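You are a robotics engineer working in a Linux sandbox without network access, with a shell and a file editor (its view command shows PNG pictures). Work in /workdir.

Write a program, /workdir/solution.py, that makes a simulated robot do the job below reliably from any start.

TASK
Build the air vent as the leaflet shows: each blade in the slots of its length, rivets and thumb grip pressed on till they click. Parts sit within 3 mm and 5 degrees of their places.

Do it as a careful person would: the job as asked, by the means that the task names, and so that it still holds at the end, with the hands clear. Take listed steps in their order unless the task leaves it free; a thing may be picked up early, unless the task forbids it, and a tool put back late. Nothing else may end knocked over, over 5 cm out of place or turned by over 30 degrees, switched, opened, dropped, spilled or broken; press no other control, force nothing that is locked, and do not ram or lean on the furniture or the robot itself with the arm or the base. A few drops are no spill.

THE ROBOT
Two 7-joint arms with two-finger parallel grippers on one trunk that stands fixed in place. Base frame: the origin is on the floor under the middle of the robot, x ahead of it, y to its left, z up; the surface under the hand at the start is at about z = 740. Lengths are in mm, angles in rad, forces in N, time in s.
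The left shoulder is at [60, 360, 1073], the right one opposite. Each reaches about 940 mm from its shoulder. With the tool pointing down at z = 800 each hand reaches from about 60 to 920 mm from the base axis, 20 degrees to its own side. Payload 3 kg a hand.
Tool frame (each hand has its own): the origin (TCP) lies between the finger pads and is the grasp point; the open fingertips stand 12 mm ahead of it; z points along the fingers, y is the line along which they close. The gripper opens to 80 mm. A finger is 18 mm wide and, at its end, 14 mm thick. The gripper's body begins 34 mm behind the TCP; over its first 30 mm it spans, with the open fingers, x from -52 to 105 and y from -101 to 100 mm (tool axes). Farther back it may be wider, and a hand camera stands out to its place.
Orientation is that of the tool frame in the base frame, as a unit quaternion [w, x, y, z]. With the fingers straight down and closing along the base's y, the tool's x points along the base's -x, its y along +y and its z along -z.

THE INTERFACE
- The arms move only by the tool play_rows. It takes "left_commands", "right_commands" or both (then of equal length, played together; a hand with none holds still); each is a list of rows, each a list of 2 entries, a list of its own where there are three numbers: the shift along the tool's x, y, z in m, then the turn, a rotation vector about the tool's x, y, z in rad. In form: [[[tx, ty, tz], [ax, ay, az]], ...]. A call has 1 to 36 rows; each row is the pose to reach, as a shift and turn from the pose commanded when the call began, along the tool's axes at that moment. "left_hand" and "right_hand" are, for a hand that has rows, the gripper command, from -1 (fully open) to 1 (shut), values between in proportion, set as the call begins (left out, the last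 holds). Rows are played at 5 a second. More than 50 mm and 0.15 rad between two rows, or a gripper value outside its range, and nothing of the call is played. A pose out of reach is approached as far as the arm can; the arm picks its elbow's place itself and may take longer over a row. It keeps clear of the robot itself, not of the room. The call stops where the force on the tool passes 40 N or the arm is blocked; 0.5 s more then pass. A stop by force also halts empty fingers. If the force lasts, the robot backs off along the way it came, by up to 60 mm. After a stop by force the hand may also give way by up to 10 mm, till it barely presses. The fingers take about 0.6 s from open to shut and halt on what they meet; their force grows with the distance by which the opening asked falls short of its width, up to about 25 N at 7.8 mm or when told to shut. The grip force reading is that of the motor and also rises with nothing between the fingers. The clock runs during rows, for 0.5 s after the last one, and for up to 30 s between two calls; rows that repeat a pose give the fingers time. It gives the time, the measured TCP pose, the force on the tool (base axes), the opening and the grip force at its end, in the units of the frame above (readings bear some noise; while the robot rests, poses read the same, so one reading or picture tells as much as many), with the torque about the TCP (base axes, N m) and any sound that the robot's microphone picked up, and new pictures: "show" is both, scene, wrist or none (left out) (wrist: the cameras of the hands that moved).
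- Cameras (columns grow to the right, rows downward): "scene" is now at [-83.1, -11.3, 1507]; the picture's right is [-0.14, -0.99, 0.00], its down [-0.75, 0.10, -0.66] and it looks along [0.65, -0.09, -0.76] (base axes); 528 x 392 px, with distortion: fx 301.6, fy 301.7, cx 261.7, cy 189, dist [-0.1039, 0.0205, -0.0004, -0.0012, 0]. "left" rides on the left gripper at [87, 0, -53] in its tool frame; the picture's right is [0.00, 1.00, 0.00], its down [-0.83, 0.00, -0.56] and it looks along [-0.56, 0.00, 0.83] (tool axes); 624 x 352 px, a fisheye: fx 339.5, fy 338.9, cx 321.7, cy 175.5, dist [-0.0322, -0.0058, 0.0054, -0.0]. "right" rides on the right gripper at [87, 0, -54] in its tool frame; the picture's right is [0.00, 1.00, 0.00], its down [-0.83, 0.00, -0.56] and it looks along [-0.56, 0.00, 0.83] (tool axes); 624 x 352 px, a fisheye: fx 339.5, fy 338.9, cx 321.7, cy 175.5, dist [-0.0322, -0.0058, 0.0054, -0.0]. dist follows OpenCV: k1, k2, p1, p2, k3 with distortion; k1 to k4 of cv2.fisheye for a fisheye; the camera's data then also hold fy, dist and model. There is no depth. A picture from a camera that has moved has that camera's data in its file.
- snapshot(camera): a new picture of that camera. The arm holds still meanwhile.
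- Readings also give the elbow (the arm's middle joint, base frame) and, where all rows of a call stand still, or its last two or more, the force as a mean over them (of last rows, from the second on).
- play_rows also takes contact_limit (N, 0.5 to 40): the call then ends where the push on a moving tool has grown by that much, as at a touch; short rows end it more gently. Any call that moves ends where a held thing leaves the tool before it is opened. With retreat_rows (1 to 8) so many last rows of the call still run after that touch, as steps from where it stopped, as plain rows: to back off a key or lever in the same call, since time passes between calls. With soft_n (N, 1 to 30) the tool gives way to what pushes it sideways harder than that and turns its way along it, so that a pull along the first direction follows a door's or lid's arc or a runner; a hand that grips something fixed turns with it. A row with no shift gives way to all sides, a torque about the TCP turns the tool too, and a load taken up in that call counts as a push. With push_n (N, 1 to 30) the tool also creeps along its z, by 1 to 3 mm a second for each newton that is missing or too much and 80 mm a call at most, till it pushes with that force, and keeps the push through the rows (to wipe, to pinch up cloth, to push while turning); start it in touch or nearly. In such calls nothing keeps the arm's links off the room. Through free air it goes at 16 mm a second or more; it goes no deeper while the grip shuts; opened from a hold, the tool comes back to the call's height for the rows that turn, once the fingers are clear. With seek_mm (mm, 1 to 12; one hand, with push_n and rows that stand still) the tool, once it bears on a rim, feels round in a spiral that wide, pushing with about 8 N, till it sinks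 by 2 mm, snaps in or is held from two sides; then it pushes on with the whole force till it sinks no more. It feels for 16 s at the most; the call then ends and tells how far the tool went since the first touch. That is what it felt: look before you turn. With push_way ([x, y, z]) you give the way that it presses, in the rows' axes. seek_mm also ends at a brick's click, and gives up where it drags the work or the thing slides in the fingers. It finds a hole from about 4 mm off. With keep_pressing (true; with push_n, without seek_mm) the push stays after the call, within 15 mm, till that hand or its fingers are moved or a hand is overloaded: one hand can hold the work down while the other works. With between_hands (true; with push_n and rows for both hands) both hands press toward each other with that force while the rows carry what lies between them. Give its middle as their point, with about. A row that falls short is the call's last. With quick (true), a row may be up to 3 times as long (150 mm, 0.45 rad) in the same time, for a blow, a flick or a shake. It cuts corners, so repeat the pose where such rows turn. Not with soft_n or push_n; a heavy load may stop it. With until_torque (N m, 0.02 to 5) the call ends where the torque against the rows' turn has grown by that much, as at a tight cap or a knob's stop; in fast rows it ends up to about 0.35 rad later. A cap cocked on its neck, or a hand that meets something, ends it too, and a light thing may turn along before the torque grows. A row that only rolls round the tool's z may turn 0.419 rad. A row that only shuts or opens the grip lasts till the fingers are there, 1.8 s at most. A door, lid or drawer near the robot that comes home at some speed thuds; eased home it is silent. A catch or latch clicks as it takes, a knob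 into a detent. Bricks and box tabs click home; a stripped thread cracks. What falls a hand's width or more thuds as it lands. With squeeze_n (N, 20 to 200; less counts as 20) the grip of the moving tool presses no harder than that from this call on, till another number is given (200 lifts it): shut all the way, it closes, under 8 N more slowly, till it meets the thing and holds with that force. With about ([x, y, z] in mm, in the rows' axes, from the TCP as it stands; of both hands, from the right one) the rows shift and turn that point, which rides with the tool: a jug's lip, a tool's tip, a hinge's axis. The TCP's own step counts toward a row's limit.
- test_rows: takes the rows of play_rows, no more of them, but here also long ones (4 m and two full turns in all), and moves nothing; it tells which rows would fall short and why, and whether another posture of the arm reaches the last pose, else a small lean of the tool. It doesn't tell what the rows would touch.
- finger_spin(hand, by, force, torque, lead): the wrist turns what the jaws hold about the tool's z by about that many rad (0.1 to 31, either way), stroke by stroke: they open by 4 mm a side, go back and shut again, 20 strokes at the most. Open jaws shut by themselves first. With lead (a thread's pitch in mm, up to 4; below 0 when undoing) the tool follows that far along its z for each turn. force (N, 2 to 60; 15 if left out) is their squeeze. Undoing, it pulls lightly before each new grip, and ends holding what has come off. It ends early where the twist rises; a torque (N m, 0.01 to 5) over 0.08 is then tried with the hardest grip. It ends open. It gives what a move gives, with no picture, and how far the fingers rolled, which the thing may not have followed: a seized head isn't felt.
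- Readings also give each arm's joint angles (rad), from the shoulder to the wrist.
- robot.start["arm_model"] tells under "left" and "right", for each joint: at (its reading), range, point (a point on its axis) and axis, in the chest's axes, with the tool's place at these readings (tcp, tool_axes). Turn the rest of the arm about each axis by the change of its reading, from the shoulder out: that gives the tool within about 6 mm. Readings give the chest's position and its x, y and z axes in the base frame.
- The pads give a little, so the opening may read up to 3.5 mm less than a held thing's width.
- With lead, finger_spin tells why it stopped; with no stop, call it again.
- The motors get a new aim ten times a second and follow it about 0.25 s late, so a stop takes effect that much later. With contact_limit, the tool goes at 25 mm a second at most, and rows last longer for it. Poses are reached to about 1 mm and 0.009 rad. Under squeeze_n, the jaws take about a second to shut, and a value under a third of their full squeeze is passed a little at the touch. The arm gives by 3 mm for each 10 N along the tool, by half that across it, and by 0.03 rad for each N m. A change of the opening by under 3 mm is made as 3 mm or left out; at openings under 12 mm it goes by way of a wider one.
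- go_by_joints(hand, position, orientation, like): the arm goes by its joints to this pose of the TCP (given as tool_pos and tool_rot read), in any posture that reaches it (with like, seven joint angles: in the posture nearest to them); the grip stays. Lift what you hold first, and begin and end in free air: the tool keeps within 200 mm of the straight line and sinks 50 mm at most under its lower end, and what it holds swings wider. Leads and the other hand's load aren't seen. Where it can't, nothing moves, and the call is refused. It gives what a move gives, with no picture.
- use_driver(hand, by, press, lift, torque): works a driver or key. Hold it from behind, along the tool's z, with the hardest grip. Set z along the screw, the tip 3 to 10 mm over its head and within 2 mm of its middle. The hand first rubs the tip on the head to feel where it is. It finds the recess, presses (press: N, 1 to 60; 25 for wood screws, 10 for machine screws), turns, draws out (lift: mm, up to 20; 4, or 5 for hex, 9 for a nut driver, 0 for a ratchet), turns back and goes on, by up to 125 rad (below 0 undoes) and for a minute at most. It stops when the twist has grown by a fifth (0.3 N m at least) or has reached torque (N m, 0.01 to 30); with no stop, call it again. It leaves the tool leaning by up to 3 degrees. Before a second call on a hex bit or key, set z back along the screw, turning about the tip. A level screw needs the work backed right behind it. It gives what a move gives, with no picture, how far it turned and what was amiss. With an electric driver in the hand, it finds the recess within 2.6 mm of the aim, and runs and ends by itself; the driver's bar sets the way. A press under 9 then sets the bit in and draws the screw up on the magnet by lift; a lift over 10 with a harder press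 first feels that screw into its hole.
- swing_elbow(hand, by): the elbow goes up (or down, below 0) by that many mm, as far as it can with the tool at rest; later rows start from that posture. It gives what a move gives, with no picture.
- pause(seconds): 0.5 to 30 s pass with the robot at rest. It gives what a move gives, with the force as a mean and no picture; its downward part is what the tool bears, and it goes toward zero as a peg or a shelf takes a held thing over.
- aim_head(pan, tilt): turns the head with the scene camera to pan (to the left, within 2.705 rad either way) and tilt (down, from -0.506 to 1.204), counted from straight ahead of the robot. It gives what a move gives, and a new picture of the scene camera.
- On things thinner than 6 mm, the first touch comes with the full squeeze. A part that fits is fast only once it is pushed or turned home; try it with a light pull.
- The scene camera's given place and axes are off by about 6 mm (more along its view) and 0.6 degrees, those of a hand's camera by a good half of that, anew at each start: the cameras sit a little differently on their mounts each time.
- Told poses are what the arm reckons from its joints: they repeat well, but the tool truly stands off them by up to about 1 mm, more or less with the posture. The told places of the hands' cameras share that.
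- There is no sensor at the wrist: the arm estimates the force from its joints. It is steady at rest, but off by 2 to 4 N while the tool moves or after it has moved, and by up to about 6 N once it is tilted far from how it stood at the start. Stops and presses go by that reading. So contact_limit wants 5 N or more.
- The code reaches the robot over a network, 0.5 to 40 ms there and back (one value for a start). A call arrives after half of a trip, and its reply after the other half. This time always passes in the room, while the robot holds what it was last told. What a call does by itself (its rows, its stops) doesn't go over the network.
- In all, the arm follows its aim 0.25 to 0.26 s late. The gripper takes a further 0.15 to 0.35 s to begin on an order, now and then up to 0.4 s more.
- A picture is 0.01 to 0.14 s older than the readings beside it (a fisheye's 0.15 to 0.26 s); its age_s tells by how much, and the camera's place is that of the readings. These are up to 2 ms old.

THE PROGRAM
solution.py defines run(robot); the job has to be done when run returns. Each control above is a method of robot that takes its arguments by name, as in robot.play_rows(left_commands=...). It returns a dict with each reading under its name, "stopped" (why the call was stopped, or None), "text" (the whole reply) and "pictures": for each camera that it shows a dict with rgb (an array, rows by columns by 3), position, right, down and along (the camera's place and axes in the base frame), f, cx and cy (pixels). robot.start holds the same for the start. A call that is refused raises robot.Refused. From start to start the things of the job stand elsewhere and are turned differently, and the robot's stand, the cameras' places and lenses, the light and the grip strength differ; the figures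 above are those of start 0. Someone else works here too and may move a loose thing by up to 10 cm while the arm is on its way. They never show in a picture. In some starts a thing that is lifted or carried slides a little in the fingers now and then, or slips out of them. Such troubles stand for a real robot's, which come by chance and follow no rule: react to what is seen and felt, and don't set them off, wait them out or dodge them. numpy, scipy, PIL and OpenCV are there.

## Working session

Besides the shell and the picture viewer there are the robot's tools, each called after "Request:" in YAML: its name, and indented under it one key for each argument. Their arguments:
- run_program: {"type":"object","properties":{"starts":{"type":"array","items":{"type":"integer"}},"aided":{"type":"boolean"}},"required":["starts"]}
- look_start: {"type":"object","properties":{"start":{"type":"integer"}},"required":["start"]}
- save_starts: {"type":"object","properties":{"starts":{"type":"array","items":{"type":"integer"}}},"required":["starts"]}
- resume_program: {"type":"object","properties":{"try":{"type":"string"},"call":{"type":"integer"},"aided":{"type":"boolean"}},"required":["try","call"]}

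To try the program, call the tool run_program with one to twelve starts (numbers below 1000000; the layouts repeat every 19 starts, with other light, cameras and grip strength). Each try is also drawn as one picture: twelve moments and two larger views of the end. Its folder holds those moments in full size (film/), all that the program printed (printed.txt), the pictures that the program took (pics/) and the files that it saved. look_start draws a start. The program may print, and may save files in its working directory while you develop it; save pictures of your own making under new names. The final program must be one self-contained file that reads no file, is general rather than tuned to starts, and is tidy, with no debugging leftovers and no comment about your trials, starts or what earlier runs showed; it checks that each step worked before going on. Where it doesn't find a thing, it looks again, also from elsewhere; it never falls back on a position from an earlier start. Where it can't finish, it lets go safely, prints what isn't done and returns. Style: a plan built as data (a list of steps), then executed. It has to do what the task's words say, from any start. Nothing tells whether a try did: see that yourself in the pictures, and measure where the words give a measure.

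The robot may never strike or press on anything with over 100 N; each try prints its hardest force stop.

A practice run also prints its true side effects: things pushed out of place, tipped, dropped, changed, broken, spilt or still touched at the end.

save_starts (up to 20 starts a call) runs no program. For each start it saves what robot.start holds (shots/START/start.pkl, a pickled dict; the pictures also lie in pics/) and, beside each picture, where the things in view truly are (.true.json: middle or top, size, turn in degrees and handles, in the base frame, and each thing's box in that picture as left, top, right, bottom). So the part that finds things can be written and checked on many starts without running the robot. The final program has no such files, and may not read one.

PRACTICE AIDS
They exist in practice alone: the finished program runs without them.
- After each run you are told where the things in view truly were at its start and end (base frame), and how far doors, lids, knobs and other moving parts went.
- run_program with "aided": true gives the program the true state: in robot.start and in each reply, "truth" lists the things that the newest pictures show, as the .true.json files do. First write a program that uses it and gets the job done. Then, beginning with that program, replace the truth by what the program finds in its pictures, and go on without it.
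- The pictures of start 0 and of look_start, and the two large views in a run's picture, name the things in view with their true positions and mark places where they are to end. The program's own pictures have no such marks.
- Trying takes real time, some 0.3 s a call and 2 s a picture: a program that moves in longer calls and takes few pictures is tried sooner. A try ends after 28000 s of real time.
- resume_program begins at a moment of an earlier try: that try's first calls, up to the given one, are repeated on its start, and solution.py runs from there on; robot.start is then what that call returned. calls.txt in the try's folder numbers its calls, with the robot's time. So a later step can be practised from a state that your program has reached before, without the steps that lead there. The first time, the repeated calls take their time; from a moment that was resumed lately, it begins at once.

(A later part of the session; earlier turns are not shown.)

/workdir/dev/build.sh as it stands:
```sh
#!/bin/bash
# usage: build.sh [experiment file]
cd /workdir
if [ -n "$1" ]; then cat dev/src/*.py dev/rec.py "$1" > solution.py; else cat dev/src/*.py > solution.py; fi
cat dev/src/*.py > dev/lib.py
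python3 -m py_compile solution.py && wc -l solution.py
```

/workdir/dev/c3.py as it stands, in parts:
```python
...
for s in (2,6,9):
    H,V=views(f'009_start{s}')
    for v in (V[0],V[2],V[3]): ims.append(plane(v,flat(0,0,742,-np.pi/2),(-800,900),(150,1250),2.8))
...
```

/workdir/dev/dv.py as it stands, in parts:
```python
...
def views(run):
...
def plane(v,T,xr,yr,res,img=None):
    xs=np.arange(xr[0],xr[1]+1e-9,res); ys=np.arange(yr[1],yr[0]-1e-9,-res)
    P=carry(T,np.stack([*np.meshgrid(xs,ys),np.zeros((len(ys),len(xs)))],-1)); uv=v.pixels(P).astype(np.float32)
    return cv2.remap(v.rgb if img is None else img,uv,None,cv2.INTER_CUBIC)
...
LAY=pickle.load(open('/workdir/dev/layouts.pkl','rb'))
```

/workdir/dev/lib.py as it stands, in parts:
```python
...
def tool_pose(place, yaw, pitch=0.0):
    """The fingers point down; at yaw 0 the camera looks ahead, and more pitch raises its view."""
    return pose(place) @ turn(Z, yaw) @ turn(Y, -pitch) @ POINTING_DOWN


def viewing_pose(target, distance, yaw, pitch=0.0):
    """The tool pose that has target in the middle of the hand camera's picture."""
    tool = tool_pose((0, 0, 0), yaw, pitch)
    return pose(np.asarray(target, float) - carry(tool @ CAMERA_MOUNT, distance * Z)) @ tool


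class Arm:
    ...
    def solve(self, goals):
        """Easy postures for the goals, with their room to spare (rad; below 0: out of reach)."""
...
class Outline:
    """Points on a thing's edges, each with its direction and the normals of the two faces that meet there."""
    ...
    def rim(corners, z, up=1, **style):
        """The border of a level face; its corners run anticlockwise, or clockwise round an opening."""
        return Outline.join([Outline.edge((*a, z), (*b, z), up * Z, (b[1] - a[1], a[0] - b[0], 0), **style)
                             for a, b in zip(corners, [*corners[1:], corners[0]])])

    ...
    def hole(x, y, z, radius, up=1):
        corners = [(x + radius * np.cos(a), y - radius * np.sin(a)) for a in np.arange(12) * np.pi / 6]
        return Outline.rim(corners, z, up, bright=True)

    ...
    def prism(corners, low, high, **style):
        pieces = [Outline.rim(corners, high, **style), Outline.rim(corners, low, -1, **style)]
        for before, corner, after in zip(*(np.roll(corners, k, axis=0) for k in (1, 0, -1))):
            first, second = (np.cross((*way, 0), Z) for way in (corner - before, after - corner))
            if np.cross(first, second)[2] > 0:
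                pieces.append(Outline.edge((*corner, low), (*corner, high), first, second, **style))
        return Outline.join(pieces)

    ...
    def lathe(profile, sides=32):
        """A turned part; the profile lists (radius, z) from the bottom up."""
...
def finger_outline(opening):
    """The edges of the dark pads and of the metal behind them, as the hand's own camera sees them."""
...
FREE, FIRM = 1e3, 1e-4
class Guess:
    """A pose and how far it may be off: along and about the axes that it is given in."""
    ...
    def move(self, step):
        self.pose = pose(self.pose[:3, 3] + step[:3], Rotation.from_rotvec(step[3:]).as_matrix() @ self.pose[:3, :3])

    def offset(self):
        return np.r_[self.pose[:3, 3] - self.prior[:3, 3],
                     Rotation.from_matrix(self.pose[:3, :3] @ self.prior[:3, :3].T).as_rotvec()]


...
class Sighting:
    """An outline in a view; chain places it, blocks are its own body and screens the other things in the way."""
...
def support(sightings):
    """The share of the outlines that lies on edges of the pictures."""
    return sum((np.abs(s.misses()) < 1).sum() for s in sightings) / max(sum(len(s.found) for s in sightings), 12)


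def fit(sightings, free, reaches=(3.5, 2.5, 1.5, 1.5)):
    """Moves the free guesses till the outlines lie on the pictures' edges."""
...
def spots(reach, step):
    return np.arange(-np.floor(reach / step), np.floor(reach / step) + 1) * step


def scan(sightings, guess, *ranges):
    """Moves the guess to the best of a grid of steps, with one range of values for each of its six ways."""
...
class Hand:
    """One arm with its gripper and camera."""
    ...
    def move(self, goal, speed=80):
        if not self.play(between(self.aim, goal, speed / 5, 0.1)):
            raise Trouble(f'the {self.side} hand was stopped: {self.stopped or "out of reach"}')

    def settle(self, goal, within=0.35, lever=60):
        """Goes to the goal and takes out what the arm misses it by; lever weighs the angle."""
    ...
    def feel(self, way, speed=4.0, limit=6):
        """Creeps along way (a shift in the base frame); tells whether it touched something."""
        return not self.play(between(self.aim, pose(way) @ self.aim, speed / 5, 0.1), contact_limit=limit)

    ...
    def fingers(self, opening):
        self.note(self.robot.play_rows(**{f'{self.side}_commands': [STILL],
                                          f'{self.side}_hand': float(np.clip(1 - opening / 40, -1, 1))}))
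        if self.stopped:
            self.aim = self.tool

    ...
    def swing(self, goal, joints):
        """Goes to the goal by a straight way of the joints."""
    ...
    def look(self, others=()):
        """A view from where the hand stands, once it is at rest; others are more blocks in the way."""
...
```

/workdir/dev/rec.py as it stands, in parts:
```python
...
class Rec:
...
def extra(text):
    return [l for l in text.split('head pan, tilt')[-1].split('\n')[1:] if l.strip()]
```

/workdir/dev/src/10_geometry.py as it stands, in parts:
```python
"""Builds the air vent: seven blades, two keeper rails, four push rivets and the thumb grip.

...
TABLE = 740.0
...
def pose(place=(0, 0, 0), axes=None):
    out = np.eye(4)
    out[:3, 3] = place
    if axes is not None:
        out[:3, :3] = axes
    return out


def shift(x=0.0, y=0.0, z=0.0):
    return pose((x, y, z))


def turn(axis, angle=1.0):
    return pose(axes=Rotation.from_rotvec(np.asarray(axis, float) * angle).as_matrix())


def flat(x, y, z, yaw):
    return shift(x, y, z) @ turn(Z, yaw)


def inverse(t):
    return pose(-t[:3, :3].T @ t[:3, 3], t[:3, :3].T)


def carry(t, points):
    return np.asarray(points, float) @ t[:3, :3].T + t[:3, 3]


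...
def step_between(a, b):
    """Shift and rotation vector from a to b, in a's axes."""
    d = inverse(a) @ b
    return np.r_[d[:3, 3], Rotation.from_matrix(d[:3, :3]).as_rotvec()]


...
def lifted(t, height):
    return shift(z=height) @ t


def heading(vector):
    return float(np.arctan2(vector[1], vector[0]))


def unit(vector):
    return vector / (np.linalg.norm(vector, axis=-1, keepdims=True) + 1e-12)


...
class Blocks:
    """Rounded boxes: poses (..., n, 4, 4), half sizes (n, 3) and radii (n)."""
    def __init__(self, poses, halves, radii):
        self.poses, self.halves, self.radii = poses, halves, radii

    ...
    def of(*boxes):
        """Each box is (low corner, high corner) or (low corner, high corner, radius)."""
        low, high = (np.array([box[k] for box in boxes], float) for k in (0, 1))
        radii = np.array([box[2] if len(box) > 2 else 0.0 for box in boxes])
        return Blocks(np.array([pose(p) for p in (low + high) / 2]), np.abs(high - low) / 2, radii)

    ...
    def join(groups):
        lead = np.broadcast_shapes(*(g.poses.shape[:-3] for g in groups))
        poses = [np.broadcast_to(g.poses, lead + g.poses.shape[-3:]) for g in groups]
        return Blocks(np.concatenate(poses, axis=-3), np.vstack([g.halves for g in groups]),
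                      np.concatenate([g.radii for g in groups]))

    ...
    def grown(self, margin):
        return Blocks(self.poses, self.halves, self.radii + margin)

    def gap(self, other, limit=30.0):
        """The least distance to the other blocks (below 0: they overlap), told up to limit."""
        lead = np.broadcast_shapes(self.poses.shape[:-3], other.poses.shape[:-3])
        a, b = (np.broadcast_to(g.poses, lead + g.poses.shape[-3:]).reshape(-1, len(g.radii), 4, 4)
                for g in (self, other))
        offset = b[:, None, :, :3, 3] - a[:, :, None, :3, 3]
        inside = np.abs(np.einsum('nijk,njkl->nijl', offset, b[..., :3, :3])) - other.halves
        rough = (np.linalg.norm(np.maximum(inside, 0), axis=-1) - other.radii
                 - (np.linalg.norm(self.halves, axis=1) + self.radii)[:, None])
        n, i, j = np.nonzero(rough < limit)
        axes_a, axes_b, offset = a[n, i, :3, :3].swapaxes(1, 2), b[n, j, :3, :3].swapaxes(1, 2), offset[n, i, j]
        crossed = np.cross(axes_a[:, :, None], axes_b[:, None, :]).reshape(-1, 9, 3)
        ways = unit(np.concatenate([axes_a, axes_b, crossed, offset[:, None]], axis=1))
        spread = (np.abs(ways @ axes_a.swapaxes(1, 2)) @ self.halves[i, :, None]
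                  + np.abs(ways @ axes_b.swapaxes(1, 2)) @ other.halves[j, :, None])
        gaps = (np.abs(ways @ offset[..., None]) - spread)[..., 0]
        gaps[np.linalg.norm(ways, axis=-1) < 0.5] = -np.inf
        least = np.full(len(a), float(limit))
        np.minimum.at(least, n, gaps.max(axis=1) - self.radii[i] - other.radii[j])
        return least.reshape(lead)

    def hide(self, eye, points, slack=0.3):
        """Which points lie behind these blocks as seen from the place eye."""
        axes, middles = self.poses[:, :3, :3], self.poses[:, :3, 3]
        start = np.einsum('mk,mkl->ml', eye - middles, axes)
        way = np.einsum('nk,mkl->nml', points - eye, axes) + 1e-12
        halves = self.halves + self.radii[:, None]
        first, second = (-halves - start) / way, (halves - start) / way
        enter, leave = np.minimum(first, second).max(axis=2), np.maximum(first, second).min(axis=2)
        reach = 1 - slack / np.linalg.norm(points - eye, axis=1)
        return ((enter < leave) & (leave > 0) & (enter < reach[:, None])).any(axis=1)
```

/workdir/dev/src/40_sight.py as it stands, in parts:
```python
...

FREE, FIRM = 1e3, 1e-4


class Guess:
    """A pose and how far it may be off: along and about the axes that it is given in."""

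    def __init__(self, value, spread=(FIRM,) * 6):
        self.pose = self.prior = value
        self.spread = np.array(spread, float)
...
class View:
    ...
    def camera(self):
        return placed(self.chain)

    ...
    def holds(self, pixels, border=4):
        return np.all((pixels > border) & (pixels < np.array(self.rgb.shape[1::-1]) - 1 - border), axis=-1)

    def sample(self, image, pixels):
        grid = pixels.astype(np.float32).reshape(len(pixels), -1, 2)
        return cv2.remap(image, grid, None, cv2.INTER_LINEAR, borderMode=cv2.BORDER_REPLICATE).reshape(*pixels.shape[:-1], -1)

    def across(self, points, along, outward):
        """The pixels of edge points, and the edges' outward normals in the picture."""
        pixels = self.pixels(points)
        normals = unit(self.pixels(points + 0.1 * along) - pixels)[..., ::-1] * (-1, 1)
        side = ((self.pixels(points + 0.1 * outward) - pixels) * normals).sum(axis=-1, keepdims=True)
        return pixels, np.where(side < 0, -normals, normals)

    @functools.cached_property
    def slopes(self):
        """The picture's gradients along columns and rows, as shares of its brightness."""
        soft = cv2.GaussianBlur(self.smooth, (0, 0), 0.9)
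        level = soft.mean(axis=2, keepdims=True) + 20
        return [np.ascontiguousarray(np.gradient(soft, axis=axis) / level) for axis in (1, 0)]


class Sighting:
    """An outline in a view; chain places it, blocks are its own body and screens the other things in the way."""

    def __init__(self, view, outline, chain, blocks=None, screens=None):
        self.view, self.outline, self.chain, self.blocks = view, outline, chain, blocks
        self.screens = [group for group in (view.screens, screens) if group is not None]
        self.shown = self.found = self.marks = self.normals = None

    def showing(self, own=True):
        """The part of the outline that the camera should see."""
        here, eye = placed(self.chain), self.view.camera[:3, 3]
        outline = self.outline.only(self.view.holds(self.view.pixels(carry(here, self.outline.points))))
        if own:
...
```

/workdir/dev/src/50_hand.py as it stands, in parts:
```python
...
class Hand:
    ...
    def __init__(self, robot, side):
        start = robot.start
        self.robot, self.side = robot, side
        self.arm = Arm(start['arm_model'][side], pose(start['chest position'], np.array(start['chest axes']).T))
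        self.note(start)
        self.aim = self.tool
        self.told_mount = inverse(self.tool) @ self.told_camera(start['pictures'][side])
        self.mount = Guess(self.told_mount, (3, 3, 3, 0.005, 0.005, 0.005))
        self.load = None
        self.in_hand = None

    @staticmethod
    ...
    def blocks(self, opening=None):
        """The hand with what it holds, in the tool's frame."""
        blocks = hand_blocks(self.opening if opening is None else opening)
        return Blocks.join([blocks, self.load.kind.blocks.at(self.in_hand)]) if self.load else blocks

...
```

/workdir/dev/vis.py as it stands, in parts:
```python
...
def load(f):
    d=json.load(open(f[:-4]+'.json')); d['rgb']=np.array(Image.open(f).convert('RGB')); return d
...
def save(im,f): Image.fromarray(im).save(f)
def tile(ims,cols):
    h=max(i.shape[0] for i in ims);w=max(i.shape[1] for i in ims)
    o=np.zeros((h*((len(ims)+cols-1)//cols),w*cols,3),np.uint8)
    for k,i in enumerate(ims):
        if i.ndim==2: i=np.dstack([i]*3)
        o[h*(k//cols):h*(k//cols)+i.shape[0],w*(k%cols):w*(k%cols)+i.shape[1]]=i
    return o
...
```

View /workdir/pics/a.png

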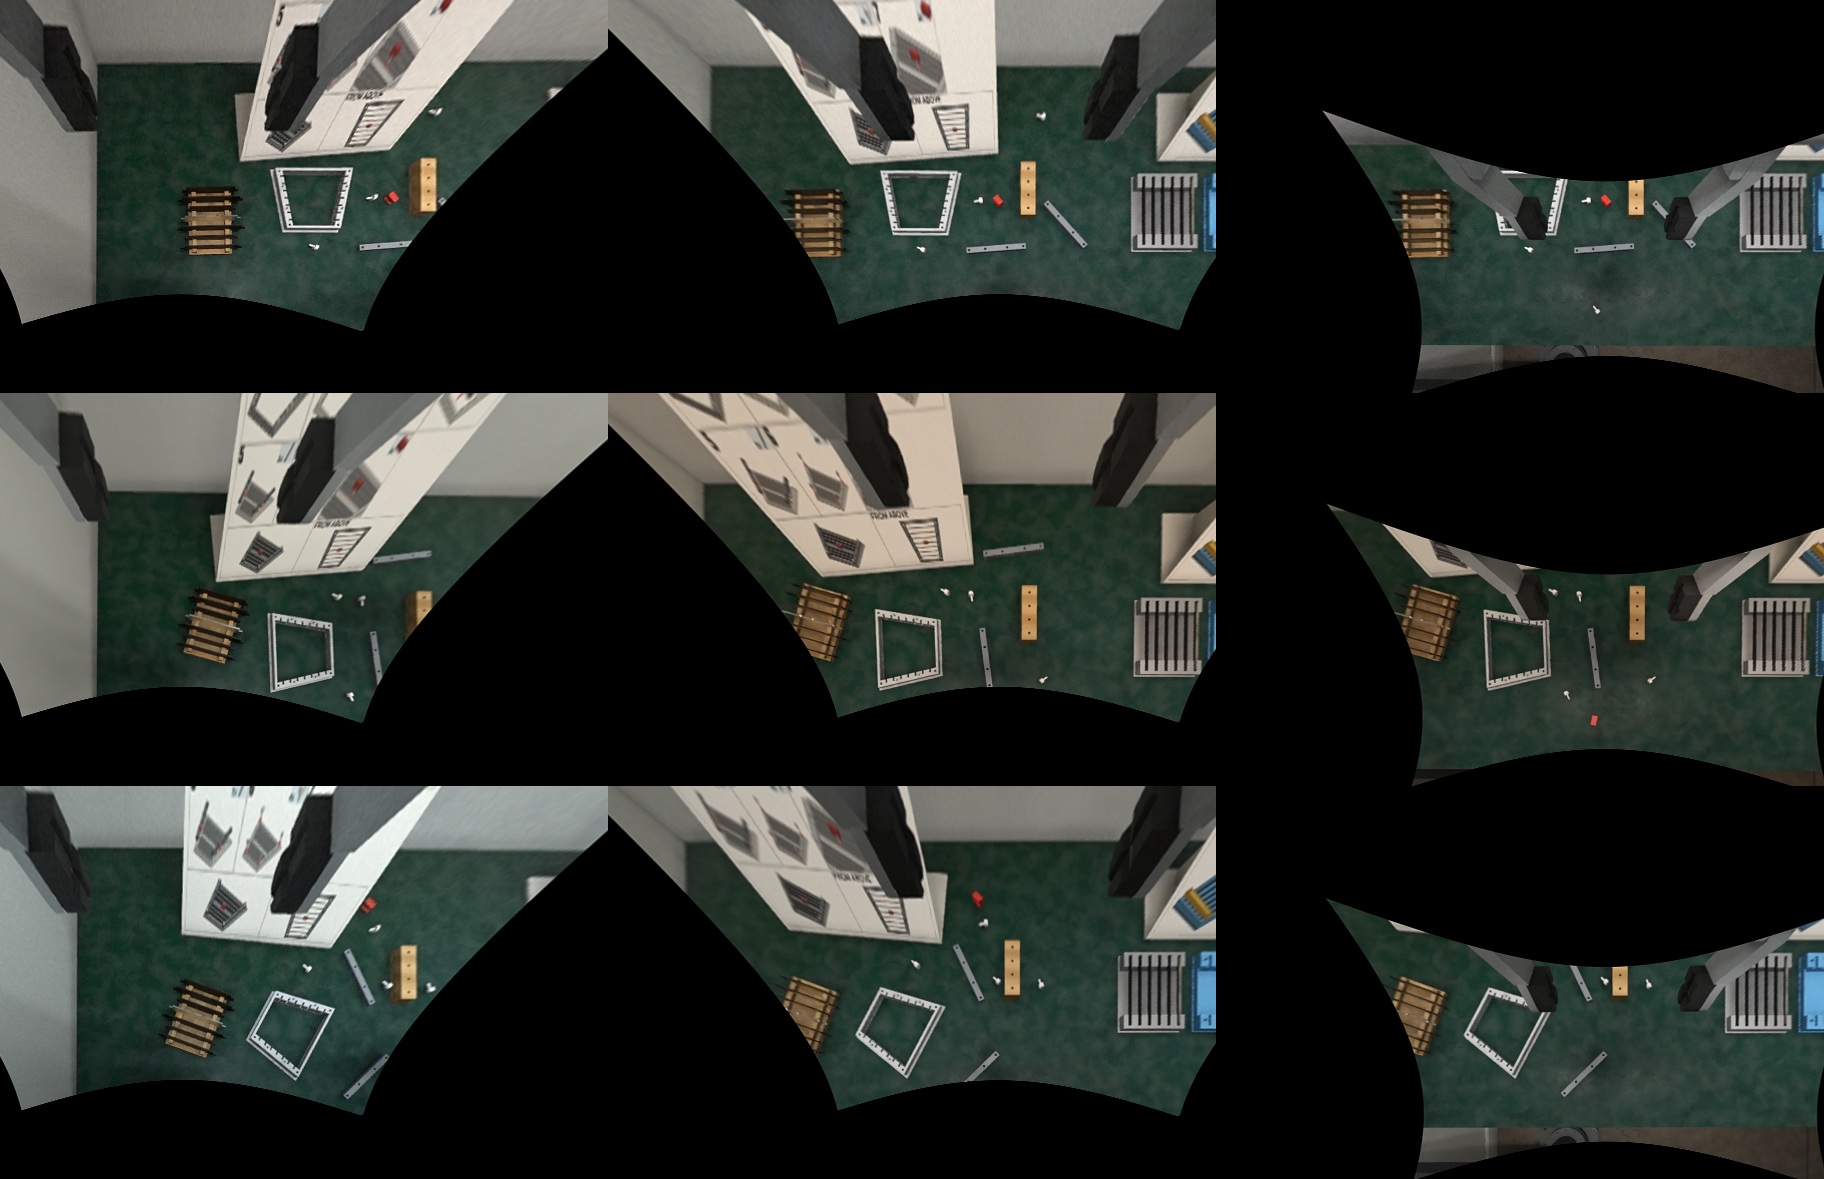

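```bash
cd /workdir && cat > dev/src/35_kinds.py <<'E'
# ---------------------------------------------------------------- the things

@dataclass(eq=False)
class Kind:
    """A sort of thing: x runs along it and z points up once it is built in."""
    name: str
    colour: str
    blocks: Blocks
    outline: Outline
    rests: list
    twins: list = field(default_factory=lambda: [np.eye(4), turn(Z, np.pi)])


@dataclass(eq=False)
class Thing:
    kind: Kind
    pose: np.ndarray


def resting(height, tip=np.eye(4)):
    return shift(z=TABLE + height) @ tip


def oblong(x, y):
    return np.array([(x, -y), (x, y), (-x, y), (-x, -y)], float)


def mirrored(half):
    """A closed profile from its right half, listed from the bottom up."""
    return np.array([*half, *((-x, y) for x, y in reversed(half))], float)


def column(radius, low, high):
    across, wide = radius * np.cos(np.pi / 8), radius * np.sin(np.pi / 8)
    slab = Blocks.of(((-across, -wide, low), (across, wide, high)))
    return Blocks.join([slab.at(turn(Z, k * np.pi / 4)) for k in range(4)])


TAPER = 0.2
SLOT_ROWS = (60, 40, 20, 0, -20, -40, -60)
RACK_ROWS = (-78, -52, -26, 0, 26, 52, 78)
ON_SIDE = turn(X, np.pi / 2)


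def blade_length(row):
    return round(161 + 2 * TAPER * row)


def on_side_bar(side, y, z=0.0):
    """A pose on the middle line of one of the frame's two slotted bars, with x along the bar."""
    return flat(side * (81 + TAPER * y), y, z, np.arctan2(1, side * TAPER))


def frame_kind():
    def trapezium(x, y):
        return mirrored([(x - TAPER * y, -y), (x + TAPER * y, y)])

    slots = [(x + TAPER * row, row + y) for row in SLOT_ROWS[::-1]
             for x, y in ((71.54, -2.3), (81.1, -2.3), (81.1, 2.3), (72.46, 2.3))]
    opening = mirrored([(72 - 76 * TAPER, -76), *slots, (72 + 76 * TAPER, 76)])[::-1]
    outline = Outline.join([Outline.rim(opening, 0, bright=True, trim=1.5, step=2.5),
                            Outline.rim(trapezium(90.2, 83.1), 0, bright=True, trim=3, step=3),
                            Outline.rim(trapezium(96.3, 89.4), -12.2, bright=True, trim=3, step=3),
                            *(Outline.hole(*on_side_bar(s, y)[:2, 3], 0, 2.87) for s in (-1, 1) for y in (-74, 74))])
    bar = Blocks.of(((-83, -8.8, -14), (83, 8.8, 0)), ((-88, -15, -14), (88, 15, -12.3)))
    ends = Blocks.of(((-105, 76, -14), (105, 83, 0)), ((-73, -83, -14), (73, -76, 0)))
    pins = [Blocks.of(((-2, -2, 0), (2, 2, 6))).at(on_side_bar(s, y)) for s in (-1, 1) for y in (-30, 30)]
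    blocks = Blocks.join([bar.at(on_side_bar(-1, 0)), bar.at(on_side_bar(1, 0)), ends, *pins])
    return Kind('frame', 'pale', blocks, outline, [resting(14)], [np.eye(4)])


def blade_kind(row):
    silver = row == 0
    end = blade_length(row) / 2
    body, tab = end - 10, 3.0
    nub = [(16.5, 10), (16.5, 13), (13.5, 13), (13.5, 10)] if silver else []
    profile = mirrored([(body, -10), (body, -tab), (end, -tab), (end, tab), (body, tab), (body, 10), *nub])
    boxes = [((-body, -2, -10), (body, 2, 10)), ((-end, -2, -tab), (end, 2, tab))]
    boxes += [((s * 13.5, -2, 10), (s * 16.5, 2, 13)) for s in (-1, 1) if silver]
    return Kind(f'{"silver" if silver else "black"} {blade_length(row)} mm blade', 'pale' if silver else 'black',
                Blocks.of(*boxes), Outline.prism(profile, -2, 2, step=1.5).at(ON_SIDE), [resting(2, ON_SIDE)])


def rail_kind():
    holes = [Outline.hole(x, 0, up * 4.5, 3.0, up) for x in (-75.5, -30.6, 30.6, 75.5) for up in (-1, 1)]
    return Kind('keeper rail', 'pale', Blocks.of(((-83, -8, -4.5), (83, 8, 4.5))),
                Outline.join([Outline.prism(oblong(83, 8), -4.5, 4.5), *holes]), [resting(4.5), resting(8, ON_SIDE)])


def rivet_kind():
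    profile = [(0, -19), (1.2, -19), (2.5, -16), (2.5, -5), (6.5, -5), (6.5, 4), (5.5, 5), (0, 5)]
    return Kind('rivet', 'pale', Blocks.join([column(6.5, -5, 5), column(2.5, -18, -5)]), Outline.lathe(profile),
                [resting(6.5, ON_SIDE), resting(5, turn(X, np.pi))], [turn(Z, k * np.pi / 12) for k in range(24)])


def grip_kind():
    profile = mirrored([(2.2, -1), (2.2, -7), (3.2, -8), (6.5, -8), (6.5, 7), (5.5, 8)])
    blocks = Blocks.of(((-13, -6.3, -1), (13, 6.3, 7.6)), *(((-13, s * 2.4, -8), (13, s * 6.5, -1)) for s in (-1, 1)))
    return Kind('thumb grip', 'red', blocks, Outline.prism(profile, -13, 13, step=1).at(turn(Z, np.pi / 2) @ ON_SIDE),
                [resting(6.5, ON_SIDE), resting(8), resting(8, turn(X, np.pi)), resting(13, turn(Y, np.pi / 2))])


def wooden_kind(name, x, y, height):
    return Kind(name, 'wood', Blocks.of(((-x, -y, 0), (x, y, height))), Outline.prism(oblong(x, y), 0, height),
                [resting(0)])


def leaflet_kind():
    lean = turn(Y, -np.pi / 3)
    sheet = Outline.rim(oblong(149.7, 208.2) + (149.7, 0), 0, bright=True, step=5, trim=5).at(lean)
    blocks = Blocks.join([Blocks.of(((0, -210, -8), (302, 210, 0))).at(lean), Blocks.of(((0, -212, -9), (185, 212, -2)))])
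    return Kind('leaflet', 'pale', blocks, sheet, [resting(8.8)], [np.eye(4)])


FRAME, RAIL, RIVET, GRIP, LEAFLET = frame_kind(), rail_kind(), rivet_kind(), grip_kind(), leaflet_kind()
BLADES = {row: blade_kind(row) for row in SLOT_ROWS}
RACK, STAND = wooden_kind('blade rack', 60, 93, 8), wooden_kind('rivet stand', 72, 20, 20)


E
dev/build.sh dev/e2.py
cat > dev/e3.py <<'E'
def run(robot):
    robot = Rec(robot)
    L, R = Hand(robot, 'left'), Hand(robot, 'right')
    def go(h, T):
        q, room = h.arm.solve([T])
        if room[0] < 0.05: print('room', h.side, T[:3, 3], room); return False
        h.swing(T, q[0]); return True
    F = flat(577, 116, 754, np.radians(142)); K = flat(559, 382, 740, np.radians(-102))
    go(R, tool_pose((400, -330, 1000), 0))
    def calibrate(h, yaws):
        V = []
        for yaw, pitch in yaws:
            if go(h, viewing_pose(F[:3, 3], 230, yaw, pitch)): V.append(h.look())
        fo = finger_outline(h.opening); S = [Sighting(v, fo, (v.tool,)) for v in V]
        for s in S: s.screens = []
        d = Guess(np.eye(4)); s0 = Sighting(V[0], fo, (V[0].tool, d)); s0.screens = []
        scan([s0], d, spots(7, .5), spots(6, .5), spots(7, .5), [0], [0], [0]); h.mount.pose = inverse(d.pose) @ h.mount.pose
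        g = Guess(F, (FREE, FREE, 0.2, FIRM, FIRM, FREE)); S2 = [Sighting(v, FRAME.outline, (g,), FRAME.blocks) for v in V]
        scan(S2, g, spots(4, 1), spots(4, 1), [0], [0], [0], spots(.03, .01))
        fit(S + S2, [h.mount, g] + [v.tool for v in V], (5, 3.5, 2.5, 1.5, 1.5))
        print(h.side, h.mount.offset() * [1, 1, 1, 1e3, 1e3, 1e3], g.pose[:3, 3], heading(g.pose[:3, 0]), support(S), support(S2)); return g.pose
    FL = calibrate(L, ((0, -0.3), (-1.5, -0.3), (-2.6, -0.1)))
    for yaw, pitch, d, at in ((-0.21, -0.45, 200, (0, 0, 20)), (-0.21, 0.1, 200, (0, 0, 20)), (-0.21, 0.2, 130, (50, -70, 20)), (-1.78, 0, 150, (-50, 0, 20)), (1.36, 0, 150, (50, 0, 20)), (-1.0, 0, 140, (-50, -70, 20)), (-1.78, -0.5, 130, (-50, 0, 20))):
        if go(L, viewing_pose(carry(K, at), d, yaw, pitch)): L.look()
    B = K @ shift(z=18); G = tool_pose((-8, 0, 10 - 9 + 12.4), 0)
    G = tool_pose((-0, 0, 10 - 9 + 12.4), 0)
    L.fingers(12)
    go(L, lifted(B @ G, 50)); L.settle(lifted(B @ G, 16)); L.look()
    print('touch', L.feel(-16 * Z), L.tool[:3, 3]); L.fingers(0); print(L.opening, robot.last['left_gripper_force']); L.look()
    L.move(lifted(L.aim, 50), 40); L.look()
    go(L, tool_pose((560, 60, 880), -np.pi / 2)); L.look()
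    for at, d, yaw, pitch in (((560, 60, 865), 190, 0.0, 0.75), ((560, -10, 865), 150, 0.3, 0.6)):
        pass
    go(L, tool_pose((520, 100, 900), 0.0)); L.look()
    for at, d, yaw, pitch in (((520, 100, 885), 260, 1.57, 0.95), ((450, 100, 885), 200, 1.3, 0.85), ((590, 100, 885), 200, 1.8, 0.85)):
        if go(R, viewing_pose(at, d, yaw, pitch)): R.look()
    go(R, tool_pose((400, -330, 1000), 0))
    seat = FL @ turn(Z, np.pi) @ shift(z=-3)
    go(L, lifted(seat @ G, 70)); L.look(); L.settle(lifted(seat @ G, 18)); L.look()
    for k in range(8):
        t = L.feel(-3 * Z, 2.5); print(t, step_between(seat @ G, L.tool) * [1, 1, 1, 1e3, 1e3, 1e3], L.force, extra(L.text))
        if t: break
    L.look(); L.fingers(8); print(L.opening); L.look(); L.move(lifted(L.aim, 60), 30); L.look()
    for yaw, pitch, d, at in ((-0.66+1.57-3.14, 0.1, 170, (0, 0, 0)), (-0.66+1.57-3.14, 0.1, 120, (70, 0, 0)), (-0.66, -0.3, 120, (70, 0, 0))):
        if go(L, viewing_pose(carry(FL, at), d, yaw, pitch)): L.look()
E
dev/build.sh dev/e3.py; cat > dev/c4.py <<'E'
from dv import *
H,V=views('009_start4'); print([v.side for v in V])
save(tile([plane(v,flat(0,0,742,-np.pi/2),(-800,900),(150,1250),2.8) for v in V[::2]],3),'pics/a.png')
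E
python3 dev/c4.py
```

```text
813 solution.py
846 solution.py
['left', 'left', 'right', 'right', 'right']
```

View /workdir/pics/a.png

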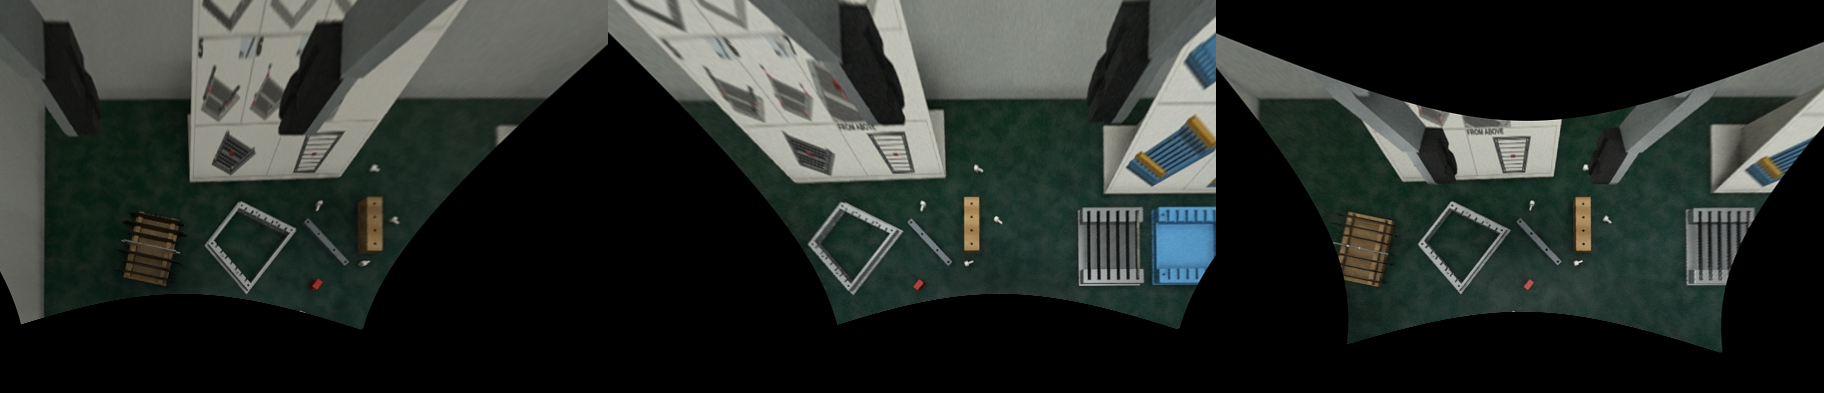

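```bash
cd /workdir && python3 - <<'E'
import re
p='dev/src/35_kinds.py'; s=open(p).read()
s=s.replace('''class Thing:
    kind: Kind
    pose: np.ndarray
''','''class Thing:
    """local is its pose on its base: another thing, a hand, or None for the table."""
    kind: Kind
    local: np.ndarray
    base: object = None

    @property
    def pose(self):
        return self.local if self.base is None else self.base.pose @ self.local

    @property
    def blocks(self):
        return self.kind.blocks.at(self.pose)

    def rebase(self, base):
        self.local, self.base = self.pose if base is None else inverse(base.pose) @ self.pose, base
''')
open(p,'w').write(s)
p='dev/src/50_hand.py'; s=open(p).read()
s=s.replace("        self.in_hand = None\n","").replace("self.load.kind.blocks.at(self.in_hand)","self.load.kind.blocks.at(self.load.local)")
s=re.sub(r'self\.tool\b','self.pose',s)
open(p,'w').write(s)
p='dev/src/10_geometry.py'; s=open(p).read()
s=s.replace('''    def gap(self''','''    def corners(self):
        signs = np.array(list(itertools.product((-1, 1), repeat=3)))
        return np.array([carry(t, signs * (half + radius)) for t, half, radius in zip(self.poses, self.halves, self.radii)])

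    def gap(self''')
s=s.replace('''        axes, middles = self.poses[:, :3, :3], self.poses[:, :3, 3]
        start = np.einsum('mk,mkl->ml', eye - middles, axes)
        way = np.einsum('nk,mkl->nml', points - eye, axes) + 1e-12
        halves = self.halves + self.radii[:, None]
        first, second = (-halves - start) / way, (halves - start) / way
        enter, leave = np.minimum(first, second).max(axis=2), np.maximum(first, second).min(axis=2)
        reach = 1 - slack / np.linalg.norm(points - eye, axis=1)
        return ((enter < leave) & (leave > 0) & (enter < reach[:, None])).any(axis=1)
''','''        axes, offsets = self.poses[:, :3, :3], eye - self.poses[:, :3, 3]
        halves = self.halves + self.radii[:, None]
        rays = unit(points - eye)
        nearest = -rays @ offsets.T
        n, m = np.nonzero((offsets ** 2).sum(axis=1) - np.maximum(nearest, 0) ** 2 < (halves ** 2).sum(axis=1))
        start = np.einsum('mk,mkl->ml', offsets, axes)[m]
        way = np.einsum('nk,nkl->nl', rays[n], axes[m]) + 1e-12
        first, second = (-halves[m] - start) / way, (halves[m] - start) / way
        enter, leave = np.minimum(first, second).max(axis=1), np.maximum(first, second).min(axis=1)
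        hidden = np.zeros(len(points), bool)
        hidden[n[(enter < leave) & (leave > 0) & (enter < np.linalg.norm(points[n] - eye, axis=1) - slack)]] = True
        return hidden
''')
open(p,'w').write(s)
p='dev/src/40_sight.py'; s=open(p).read()
s=s.replace('''

class Sighting:''','''
    @functools.cached_property
    def colours(self):
        """How much each pixel looks like each of the COLOURS, judged against the green of the table."""
        r, g, b = self.smooth.transpose(2, 0, 1)
        green = (g > 1.25 * r) & (g > b) & (g < 110) & (g > 12)
        even = self.smooth * (TABLE_COLOUR / np.median(self.smooth[green], axis=0) if green.any() else 1)
        near = [cv2.resize(cv2.GaussianBlur(image.astype(np.float32)[::4, ::4], (0, 0), 7), green.shape[::-1])
                for image in (even[..., 1] * green / TABLE_COLOUR[1], green)]
        r, g, b = even.transpose(2, 0, 1) * (near[1] + 0.02) / (near[0] + 0.02) + 1
        warmth, greenness = (r - b) / (r + b), (g - r) / (g + r)
        return np.stack([ramp(greenness, 0.03, 0.09) * ramp(g, 110, 85) * ramp(g, 16, 24) * ramp(g - b, -8, -2),
                         ramp(np.minimum(r, b), 46, 70) * ramp(np.abs(warmth), 0.24, 0.16),
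                         ramp(warmth, 0.14, 0.28) * ramp(g / r, 0.42, 0.55) * ramp(r, 22, 36),
                         ramp(r / g, 1.7, 2.3) * ramp(r, 22, 40),
                         np.maximum(ramp(g, 32, 22), ramp(greenness, 0.13, 0.06) * ramp(g, 80, 60)) * ramp(warmth, 0.3, 0.2)],
                        axis=-1).astype(np.float32)


class Sighting:''')
s=s.replace('''FREE, FIRM = 1e3, 1e-4
''','''FREE, FIRM = 1e3, 1e-4
TABLE_COLOUR = np.array([26, 42, 34], np.float32)
COLOURS = ('table', 'pale', 'wood', 'red', 'black')


def ramp(value, low, high):
    return np.clip((value - low) / (high - low), 0, 1)
''')
s=s.replace('''        return cv2.remap(image, grid, None, cv2.INTER_LINEAR, borderMode=cv2.BORDER_REPLICATE).reshape(*pixels.shape[:-1], -1)''','''        values = cv2.remap(image, grid, None, cv2.INTER_LINEAR, borderMode=cv2.BORDER_REPLICATE)
        return values.reshape(*pixels.shape[:-1], -1)''')
s+='''class Plan:
    """The table from above between two corners, pieced together from views; rows run along x."""
    CELL = 2.0

    def __init__(self, views, low, high):
        self.views, self.low = views, np.array(low, float)
        lines = [np.arange(a, b, self.CELL) for a, b in zip(low, high)]
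        self.points = np.stack(np.meshgrid(*lines, [TABLE + 7], indexing='ij'), axis=-1)[:, :, 0]
        self.pixels = [view.pixels(self.points) for view in views]
        self.merits = [view.holds(pixels) / np.linalg.norm(self.points - view.camera[:3, 3], axis=-1)
                       for view, pixels in zip(views, self.pixels)]
        self.samples = np.array([view.sample(view.colours, pixels) for view, pixels in zip(views, self.pixels)])
        self.open = np.ones(self.points.shape[:2], bool)
        self.hide()

    def hide(self, screens=None):
        """Leaves out what lies behind the screens, or else behind each view's own."""
        for view, merit in zip(self.views, self.merits):
            coarse = self.points[::2, ::2]
            hidden = (screens or view.screens.grown(2)).hide(view.camera[:3, 3], coarse.reshape(-1, 3))
            merit *= cv2.resize(np.float32(hidden.reshape(coarse.shape[:2])), merit.shape[::-1]) == 0
        best = np.argmax(self.merits, axis=0)
        self.colours = np.take_along_axis(self.samples, best[None, :, :, None], axis=0)[0]
        self.open &= np.max(self.merits, axis=0) > 0

    def footprint(self, blocks, low, shape):
        image = np.zeros(shape, np.uint8)
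        for corners in blocks.corners():
            cells = np.round((corners[:, 1::-1] - low[::-1]) / self.CELL * 16).astype(np.int32)
            cv2.fillConvexPoly(image, cv2.convexHull(cells), 1, shift=4)
        return image > 0

    def cover(self, blocks):
        self.open &= ~self.footprint(blocks, self.low, self.open.shape)

    def layer(self, colour):
        return self.colours[..., COLOURS.index(colour)]

    def match(self, colour, inside, around, yaws):
        """The best place for a shape of that colour with none of it around: its score (up to 1) and pose."""
        layer = self.layer(colour)
        if colour == 'wood':
            layer = cv2.morphologyEx(layer * self.open, cv2.MORPH_CLOSE, np.ones((9, 9)))
        layer = np.where(self.open, layer, 0.3).astype(np.float32)
        half = int(np.linalg.norm(around.corners()[..., :2], axis=-1).max() / self.CELL) + 1
        best = (-1.0, None)
        for yaw in yaws:
            core, near, ring = (self.footprint(blocks.at(turn(Z, yaw)), np.full(2, -half * self.CELL), (2 * half + 1,) * 2)
                                for blocks in (inside, inside.grown(2.5), around))
            ring &= ~near
            scores = cv2.filter2D(layer, -1, np.float32(core / core.sum() - ring / ring.sum()))
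            cell = np.unravel_index(scores.argmax(), scores.shape)
            best = max(best, (scores[cell], flat(*self.points[cell][:2], 0, yaw)), key=lambda entry: entry[0])
        return best

    def find(self, kind, rest):
        """The best place for such a thing that lies so."""
        blocks = kind.blocks.at(rest)
        size = np.abs(blocks.corners()[..., :2]).max()
        yaws = np.linspace(0, 2 * np.pi, int(max(12, size)), endpoint=False)
        score, place = self.match(kind.colour, blocks, blocks.grown(8), yaws if kind in (FRAME, RIVET) else yaws[yaws < np.pi])
        return score, place @ rest

    def blobs(self, area, height):
        """Blocks round the patches that are neither table nor covered; height tells how high, given a patch's points."""
        patches = cv2.morphologyEx(np.uint8(self.open & (self.layer('table') < 0.5)), cv2.MORPH_OPEN, np.ones((5, 5)))
        count, labels, stats, _ = cv2.connectedComponentsWithStats(patches)
        for label in range(1, count):
            if stats[label, cv2.CC_STAT_AREA] * self.CELL ** 2 > area:
                points = self.points[labels == label]
                yield Blocks.of(((*points.min(axis=0)[:2], TABLE), (*points.max(axis=0)[:2], TABLE + height(points)), 4))


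'''
open(p,'w').write(s)
E
sed -i 's/h\.tool\b/h.pose/g; s/L\.tool\b/L.pose/g' dev/e3.py
dev/build.sh dev/e2.py; cat > dev/c5.py <<'E'
from dv import *
ims=[]
for s in range(10):
    H,V=views(f'009_start{s}'); t0=time.time()
    P=Plan(V,(160,-800),(1300,800))
    band=Blocks.of(((4,-208,0),(24,208,0)))
    sc,pl=P.match('pale',band,Blocks.of(((-14,-225,0),(6,225,0))),spots(0.25,0.015))
    g=Guess(pl@LEAFLET.rests[0],(FREE,FREE,1,FIRM,FIRM,FREE)); S=[Sighting(v,LEAFLET.outline,(g,)) for v in V]
    scan(S,g,spots(6,1.5),spots(24,2),[0],[0],[0],spots(.02,.01)); fit(S,[g],(5,3,2))
    P.hide(LEAFLET.blocks.at(g.pose).grown(5))
    tb=(P.layer('table')>.5)&P.open; xs=P.points[tb.sum(1)>40,0,0]; ys=P.points[0,tb.sum(0)>40,1]
    P.open&=(P.points[...,0]>xs[0])&(P.points[...,0]<xs[-1]-6)&(P.points[...,1]<ys[-1]-6)
    print(s,'leaf %.2f'%sc,g.pose[:3,3].round(),(g.pose[:3,3]-pl[:3,3])[:2].round(),'%.1f sup %.2f'%(np.degrees(heading(g.pose[:3,0])),support(S)),'walls',xs[0],xs[-1],ys[-1],end=' ')
    im=(P.colours[...,[3,0,1]]*[255,80,255]+P.colours[...,[2]]*[200,140,0]+P.colours[...,[1]]*[200,200,0]).clip(0,255).astype(np.uint8); im[~P.open]=60
    for kind,name,n in((FRAME,'vent frame',1),(RACK,'blade rack',1),(STAND,'rivet stand',1),(RAIL,'keeper rail',2),(GRIP,'red thumb grip',1),(RIVET,'push rivet',4)):
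        print('|',end='')
        for k in range(n+1):
            sc,T=P.find(kind,kind.rests[0])
            if k==n: print('(%.2f)'%sc,end=''); break
            P.cover(kind.blocks.at(T).grown(35 if kind is RACK else 9))
            tr=[t for t in LAY[s] if t['name']==name]
            e=min([np.linalg.norm(np.array(t['centre'][:2])-T[:2,3]) for t in tr]) if tr else -1
            print('%.2f/%.0f'%(sc,e),end=' ')
    B=list(P.blobs(1200,lambda p:40)); print(len(B),'%.1fs'%(time.time()-t0))
    for b in B:
        c=((b.corners()[0][[0,7],1::-1]-P.low[::-1])/2).astype(int); cv2.rectangle(im,tuple(c[0]),tuple(c[1]),(0,255,255),2)
    ims.append(cv2.resize(im[::-1,::-1],None,fx=.55,fy=.55,interpolation=cv2.INTER_AREA))
save(tile(ims,4),'pics/a.png')
E
python3 dev/c5.py
```

```text
930 solution.py
0 leaf 0.98 [758. -70. 749.] [ 2. 10.] -3.3 sup 0.78 walls 192.0 984.0 534.0 |0.69/4 (0.34)|0.84/2 (0.31)|0.86/-1 (0.20)|0.87/4 0.83/4 (0.81)|0.37/4 (0.20)|0.96/3 0.96/10 0.88/13 0.88/4 (0.78)4 10.7sTraceback (most recent call last):
  File "/workdir/dev/c5.py", line 26, in <module>
    c=((b.corners()[0][[0,7],1::-1]-P.low[::-1])/2).astype(int); cv2.rectangle(im,tuple(c[0]),tuple(c[1]),(0,255,255),2)
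                                                                 ~~~~~~~~~~~~~^^^^^^^^^^^^^^^^^^^^^^^^^^^^^^^^^^^^^^^^^^
cv2.error: OpenCV(4.12.0) :-1: error: (-5:Bad argument) in function 'rectangle'
> Overload resolution failed:
>  - Layout of the output array img is incompatible with cv::Mat
>  - Layout of the output array img is incompatible with cv::Mat
>  - Expected Ptr<cv::UMat> for argument 'img'
>  - Expected Ptr<cv::UMat> for argument 'img'
```

```bash
cd /workdir && sed -i 's/im\[~P.open\]=60/im[~P.open]=60; im=np.ascontiguousarray(im)/' dev/c5.py && python3 dev/c5.py
```

```text
0 leaf 0.98 [758. -70. 749.] [ 2. 10.] -3.3 sup 0.78 walls 192.0 984.0 534.0 |0.69/4 (0.34)|0.84/2 (0.31)|0.86/-1 (0.20)|0.87/4 0.83/4 (0.81)|0.37/4 (0.20)|0.96/3 0.96/10 0.88/13 0.88/4 (0.78)4 10.5s
1 leaf 0.98 [ 762. -108.  743.] [ 6. -0.] -2.8 sup 0.84 walls 192.0 972.0 572.0 |0.71/2 (0.42)|0.86/-1 (0.30)|0.90/2 (0.19)|0.83/1 0.83/0 (0.77)|0.96/3 (0.20)|0.95/8 0.91/6 0.84/7 0.82/8 (0.79)3 10.2s
2 leaf 0.96 [804. -74. 745.] [4. 8.] 5.0 sup 0.50 walls 284.0 1068.0 528.0 |0.66/9 (0.39)|0.74/7 (0.33)|0.85/-1 (0.19)|0.81/8 0.80/9 (0.67)|0.92/9 (0.22)|0.95/16 0.93/11 0.88/13 0.86/107 (0.79)2 10.0s
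3 leaf 0.98 [749.  78. 744.] [ 5. -4.] -3.3 sup 0.71 walls 196.0 982.0 628.0 |0.51/4 (0.36)|0.89/-1 (0.32)|0.89/3 (0.40)|0.83/3 0.81/434 (0.78)|0.91/3 (0.20)|0.96/9 0.88/6 0.87/7 0.82/6 (0.80)5 9.9s
4 leaf 0.98 [ 709. -795.  745.] [7. 3.] -0.0 sup 0.96 walls 186.0 972.0 674.0 |0.70/7 (0.31)|0.94/9 (0.31)|0.86/-1 (0.21)|0.86/6 0.83/5 (0.81)|0.51/4 (0.22)|0.97/9 0.95/7 0.93/9 0.90/4 (0.79)4 10.0s
5 leaf 0.98 [760.  35. 745.] [ 6. -3.] 3.2 sup 0.74 walls 190.0 976.0 630.0 |0.74/4 (0.35)|0.93/-1 (0.31)|0.90/10 (0.41)|0.86/2 0.84/2 (0.82)|0.96/1 (0.19)|0.96/10 0.95/10 0.91/5 0.81/366 (0.74)3 10.1s
6 leaf 0.88 [748. -13. 747.] [6. 3.] 5.0 sup 0.70 walls 194.0 988.0 526.0 |0.68/4 (0.34)|0.82/5 (0.32)|0.85/-1 (0.20)|0.88/10 0.84/7 (0.76)|0.50/6 (0.19)|0.93/14 0.93/12 0.87/10 0.86/2 (0.85)4 9.6s
7 leaf 0.98 [760.   9. 750.] [-0. -1.] -2.0 sup 0.59 walls 188.0 982.0 532.0 |0.61/8 (0.38)|0.92/-1 (0.33)|0.81/7 (0.19)|0.82/7 0.79/6 (0.74)|0.93/8 (0.20)|0.95/11 0.94/12 0.94/8 0.77/445 (0.75)2 8.7s
8 leaf 0.97 [760.   4. 746.] [ 2. -0.] 3.0 sup 0.79 walls 190.0 982.0 580.0 |0.66/6 (0.40)|0.86/3 (0.33)|0.89/-1 (0.20)|0.84/5 0.83/6 (0.78)|0.95/6 (0.20)|0.96/10 0.95/8 0.95/11 0.92/11 (0.82)2 8.6s
9 leaf 0.92 [1147.  205.  749.] [ 61. 511.] 0.3 sup 0.11 walls 288.0 1088.0 584.0 |0.65/8 (0.33)|0.84/10 (0.32)|0.87/-1 (0.22)|0.89/11 0.85/10 (0.70)|0.80/11 (0.21)|0.94/19 0.93/13 0.92/13 0.85/14 (0.77)5 8.5s
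```

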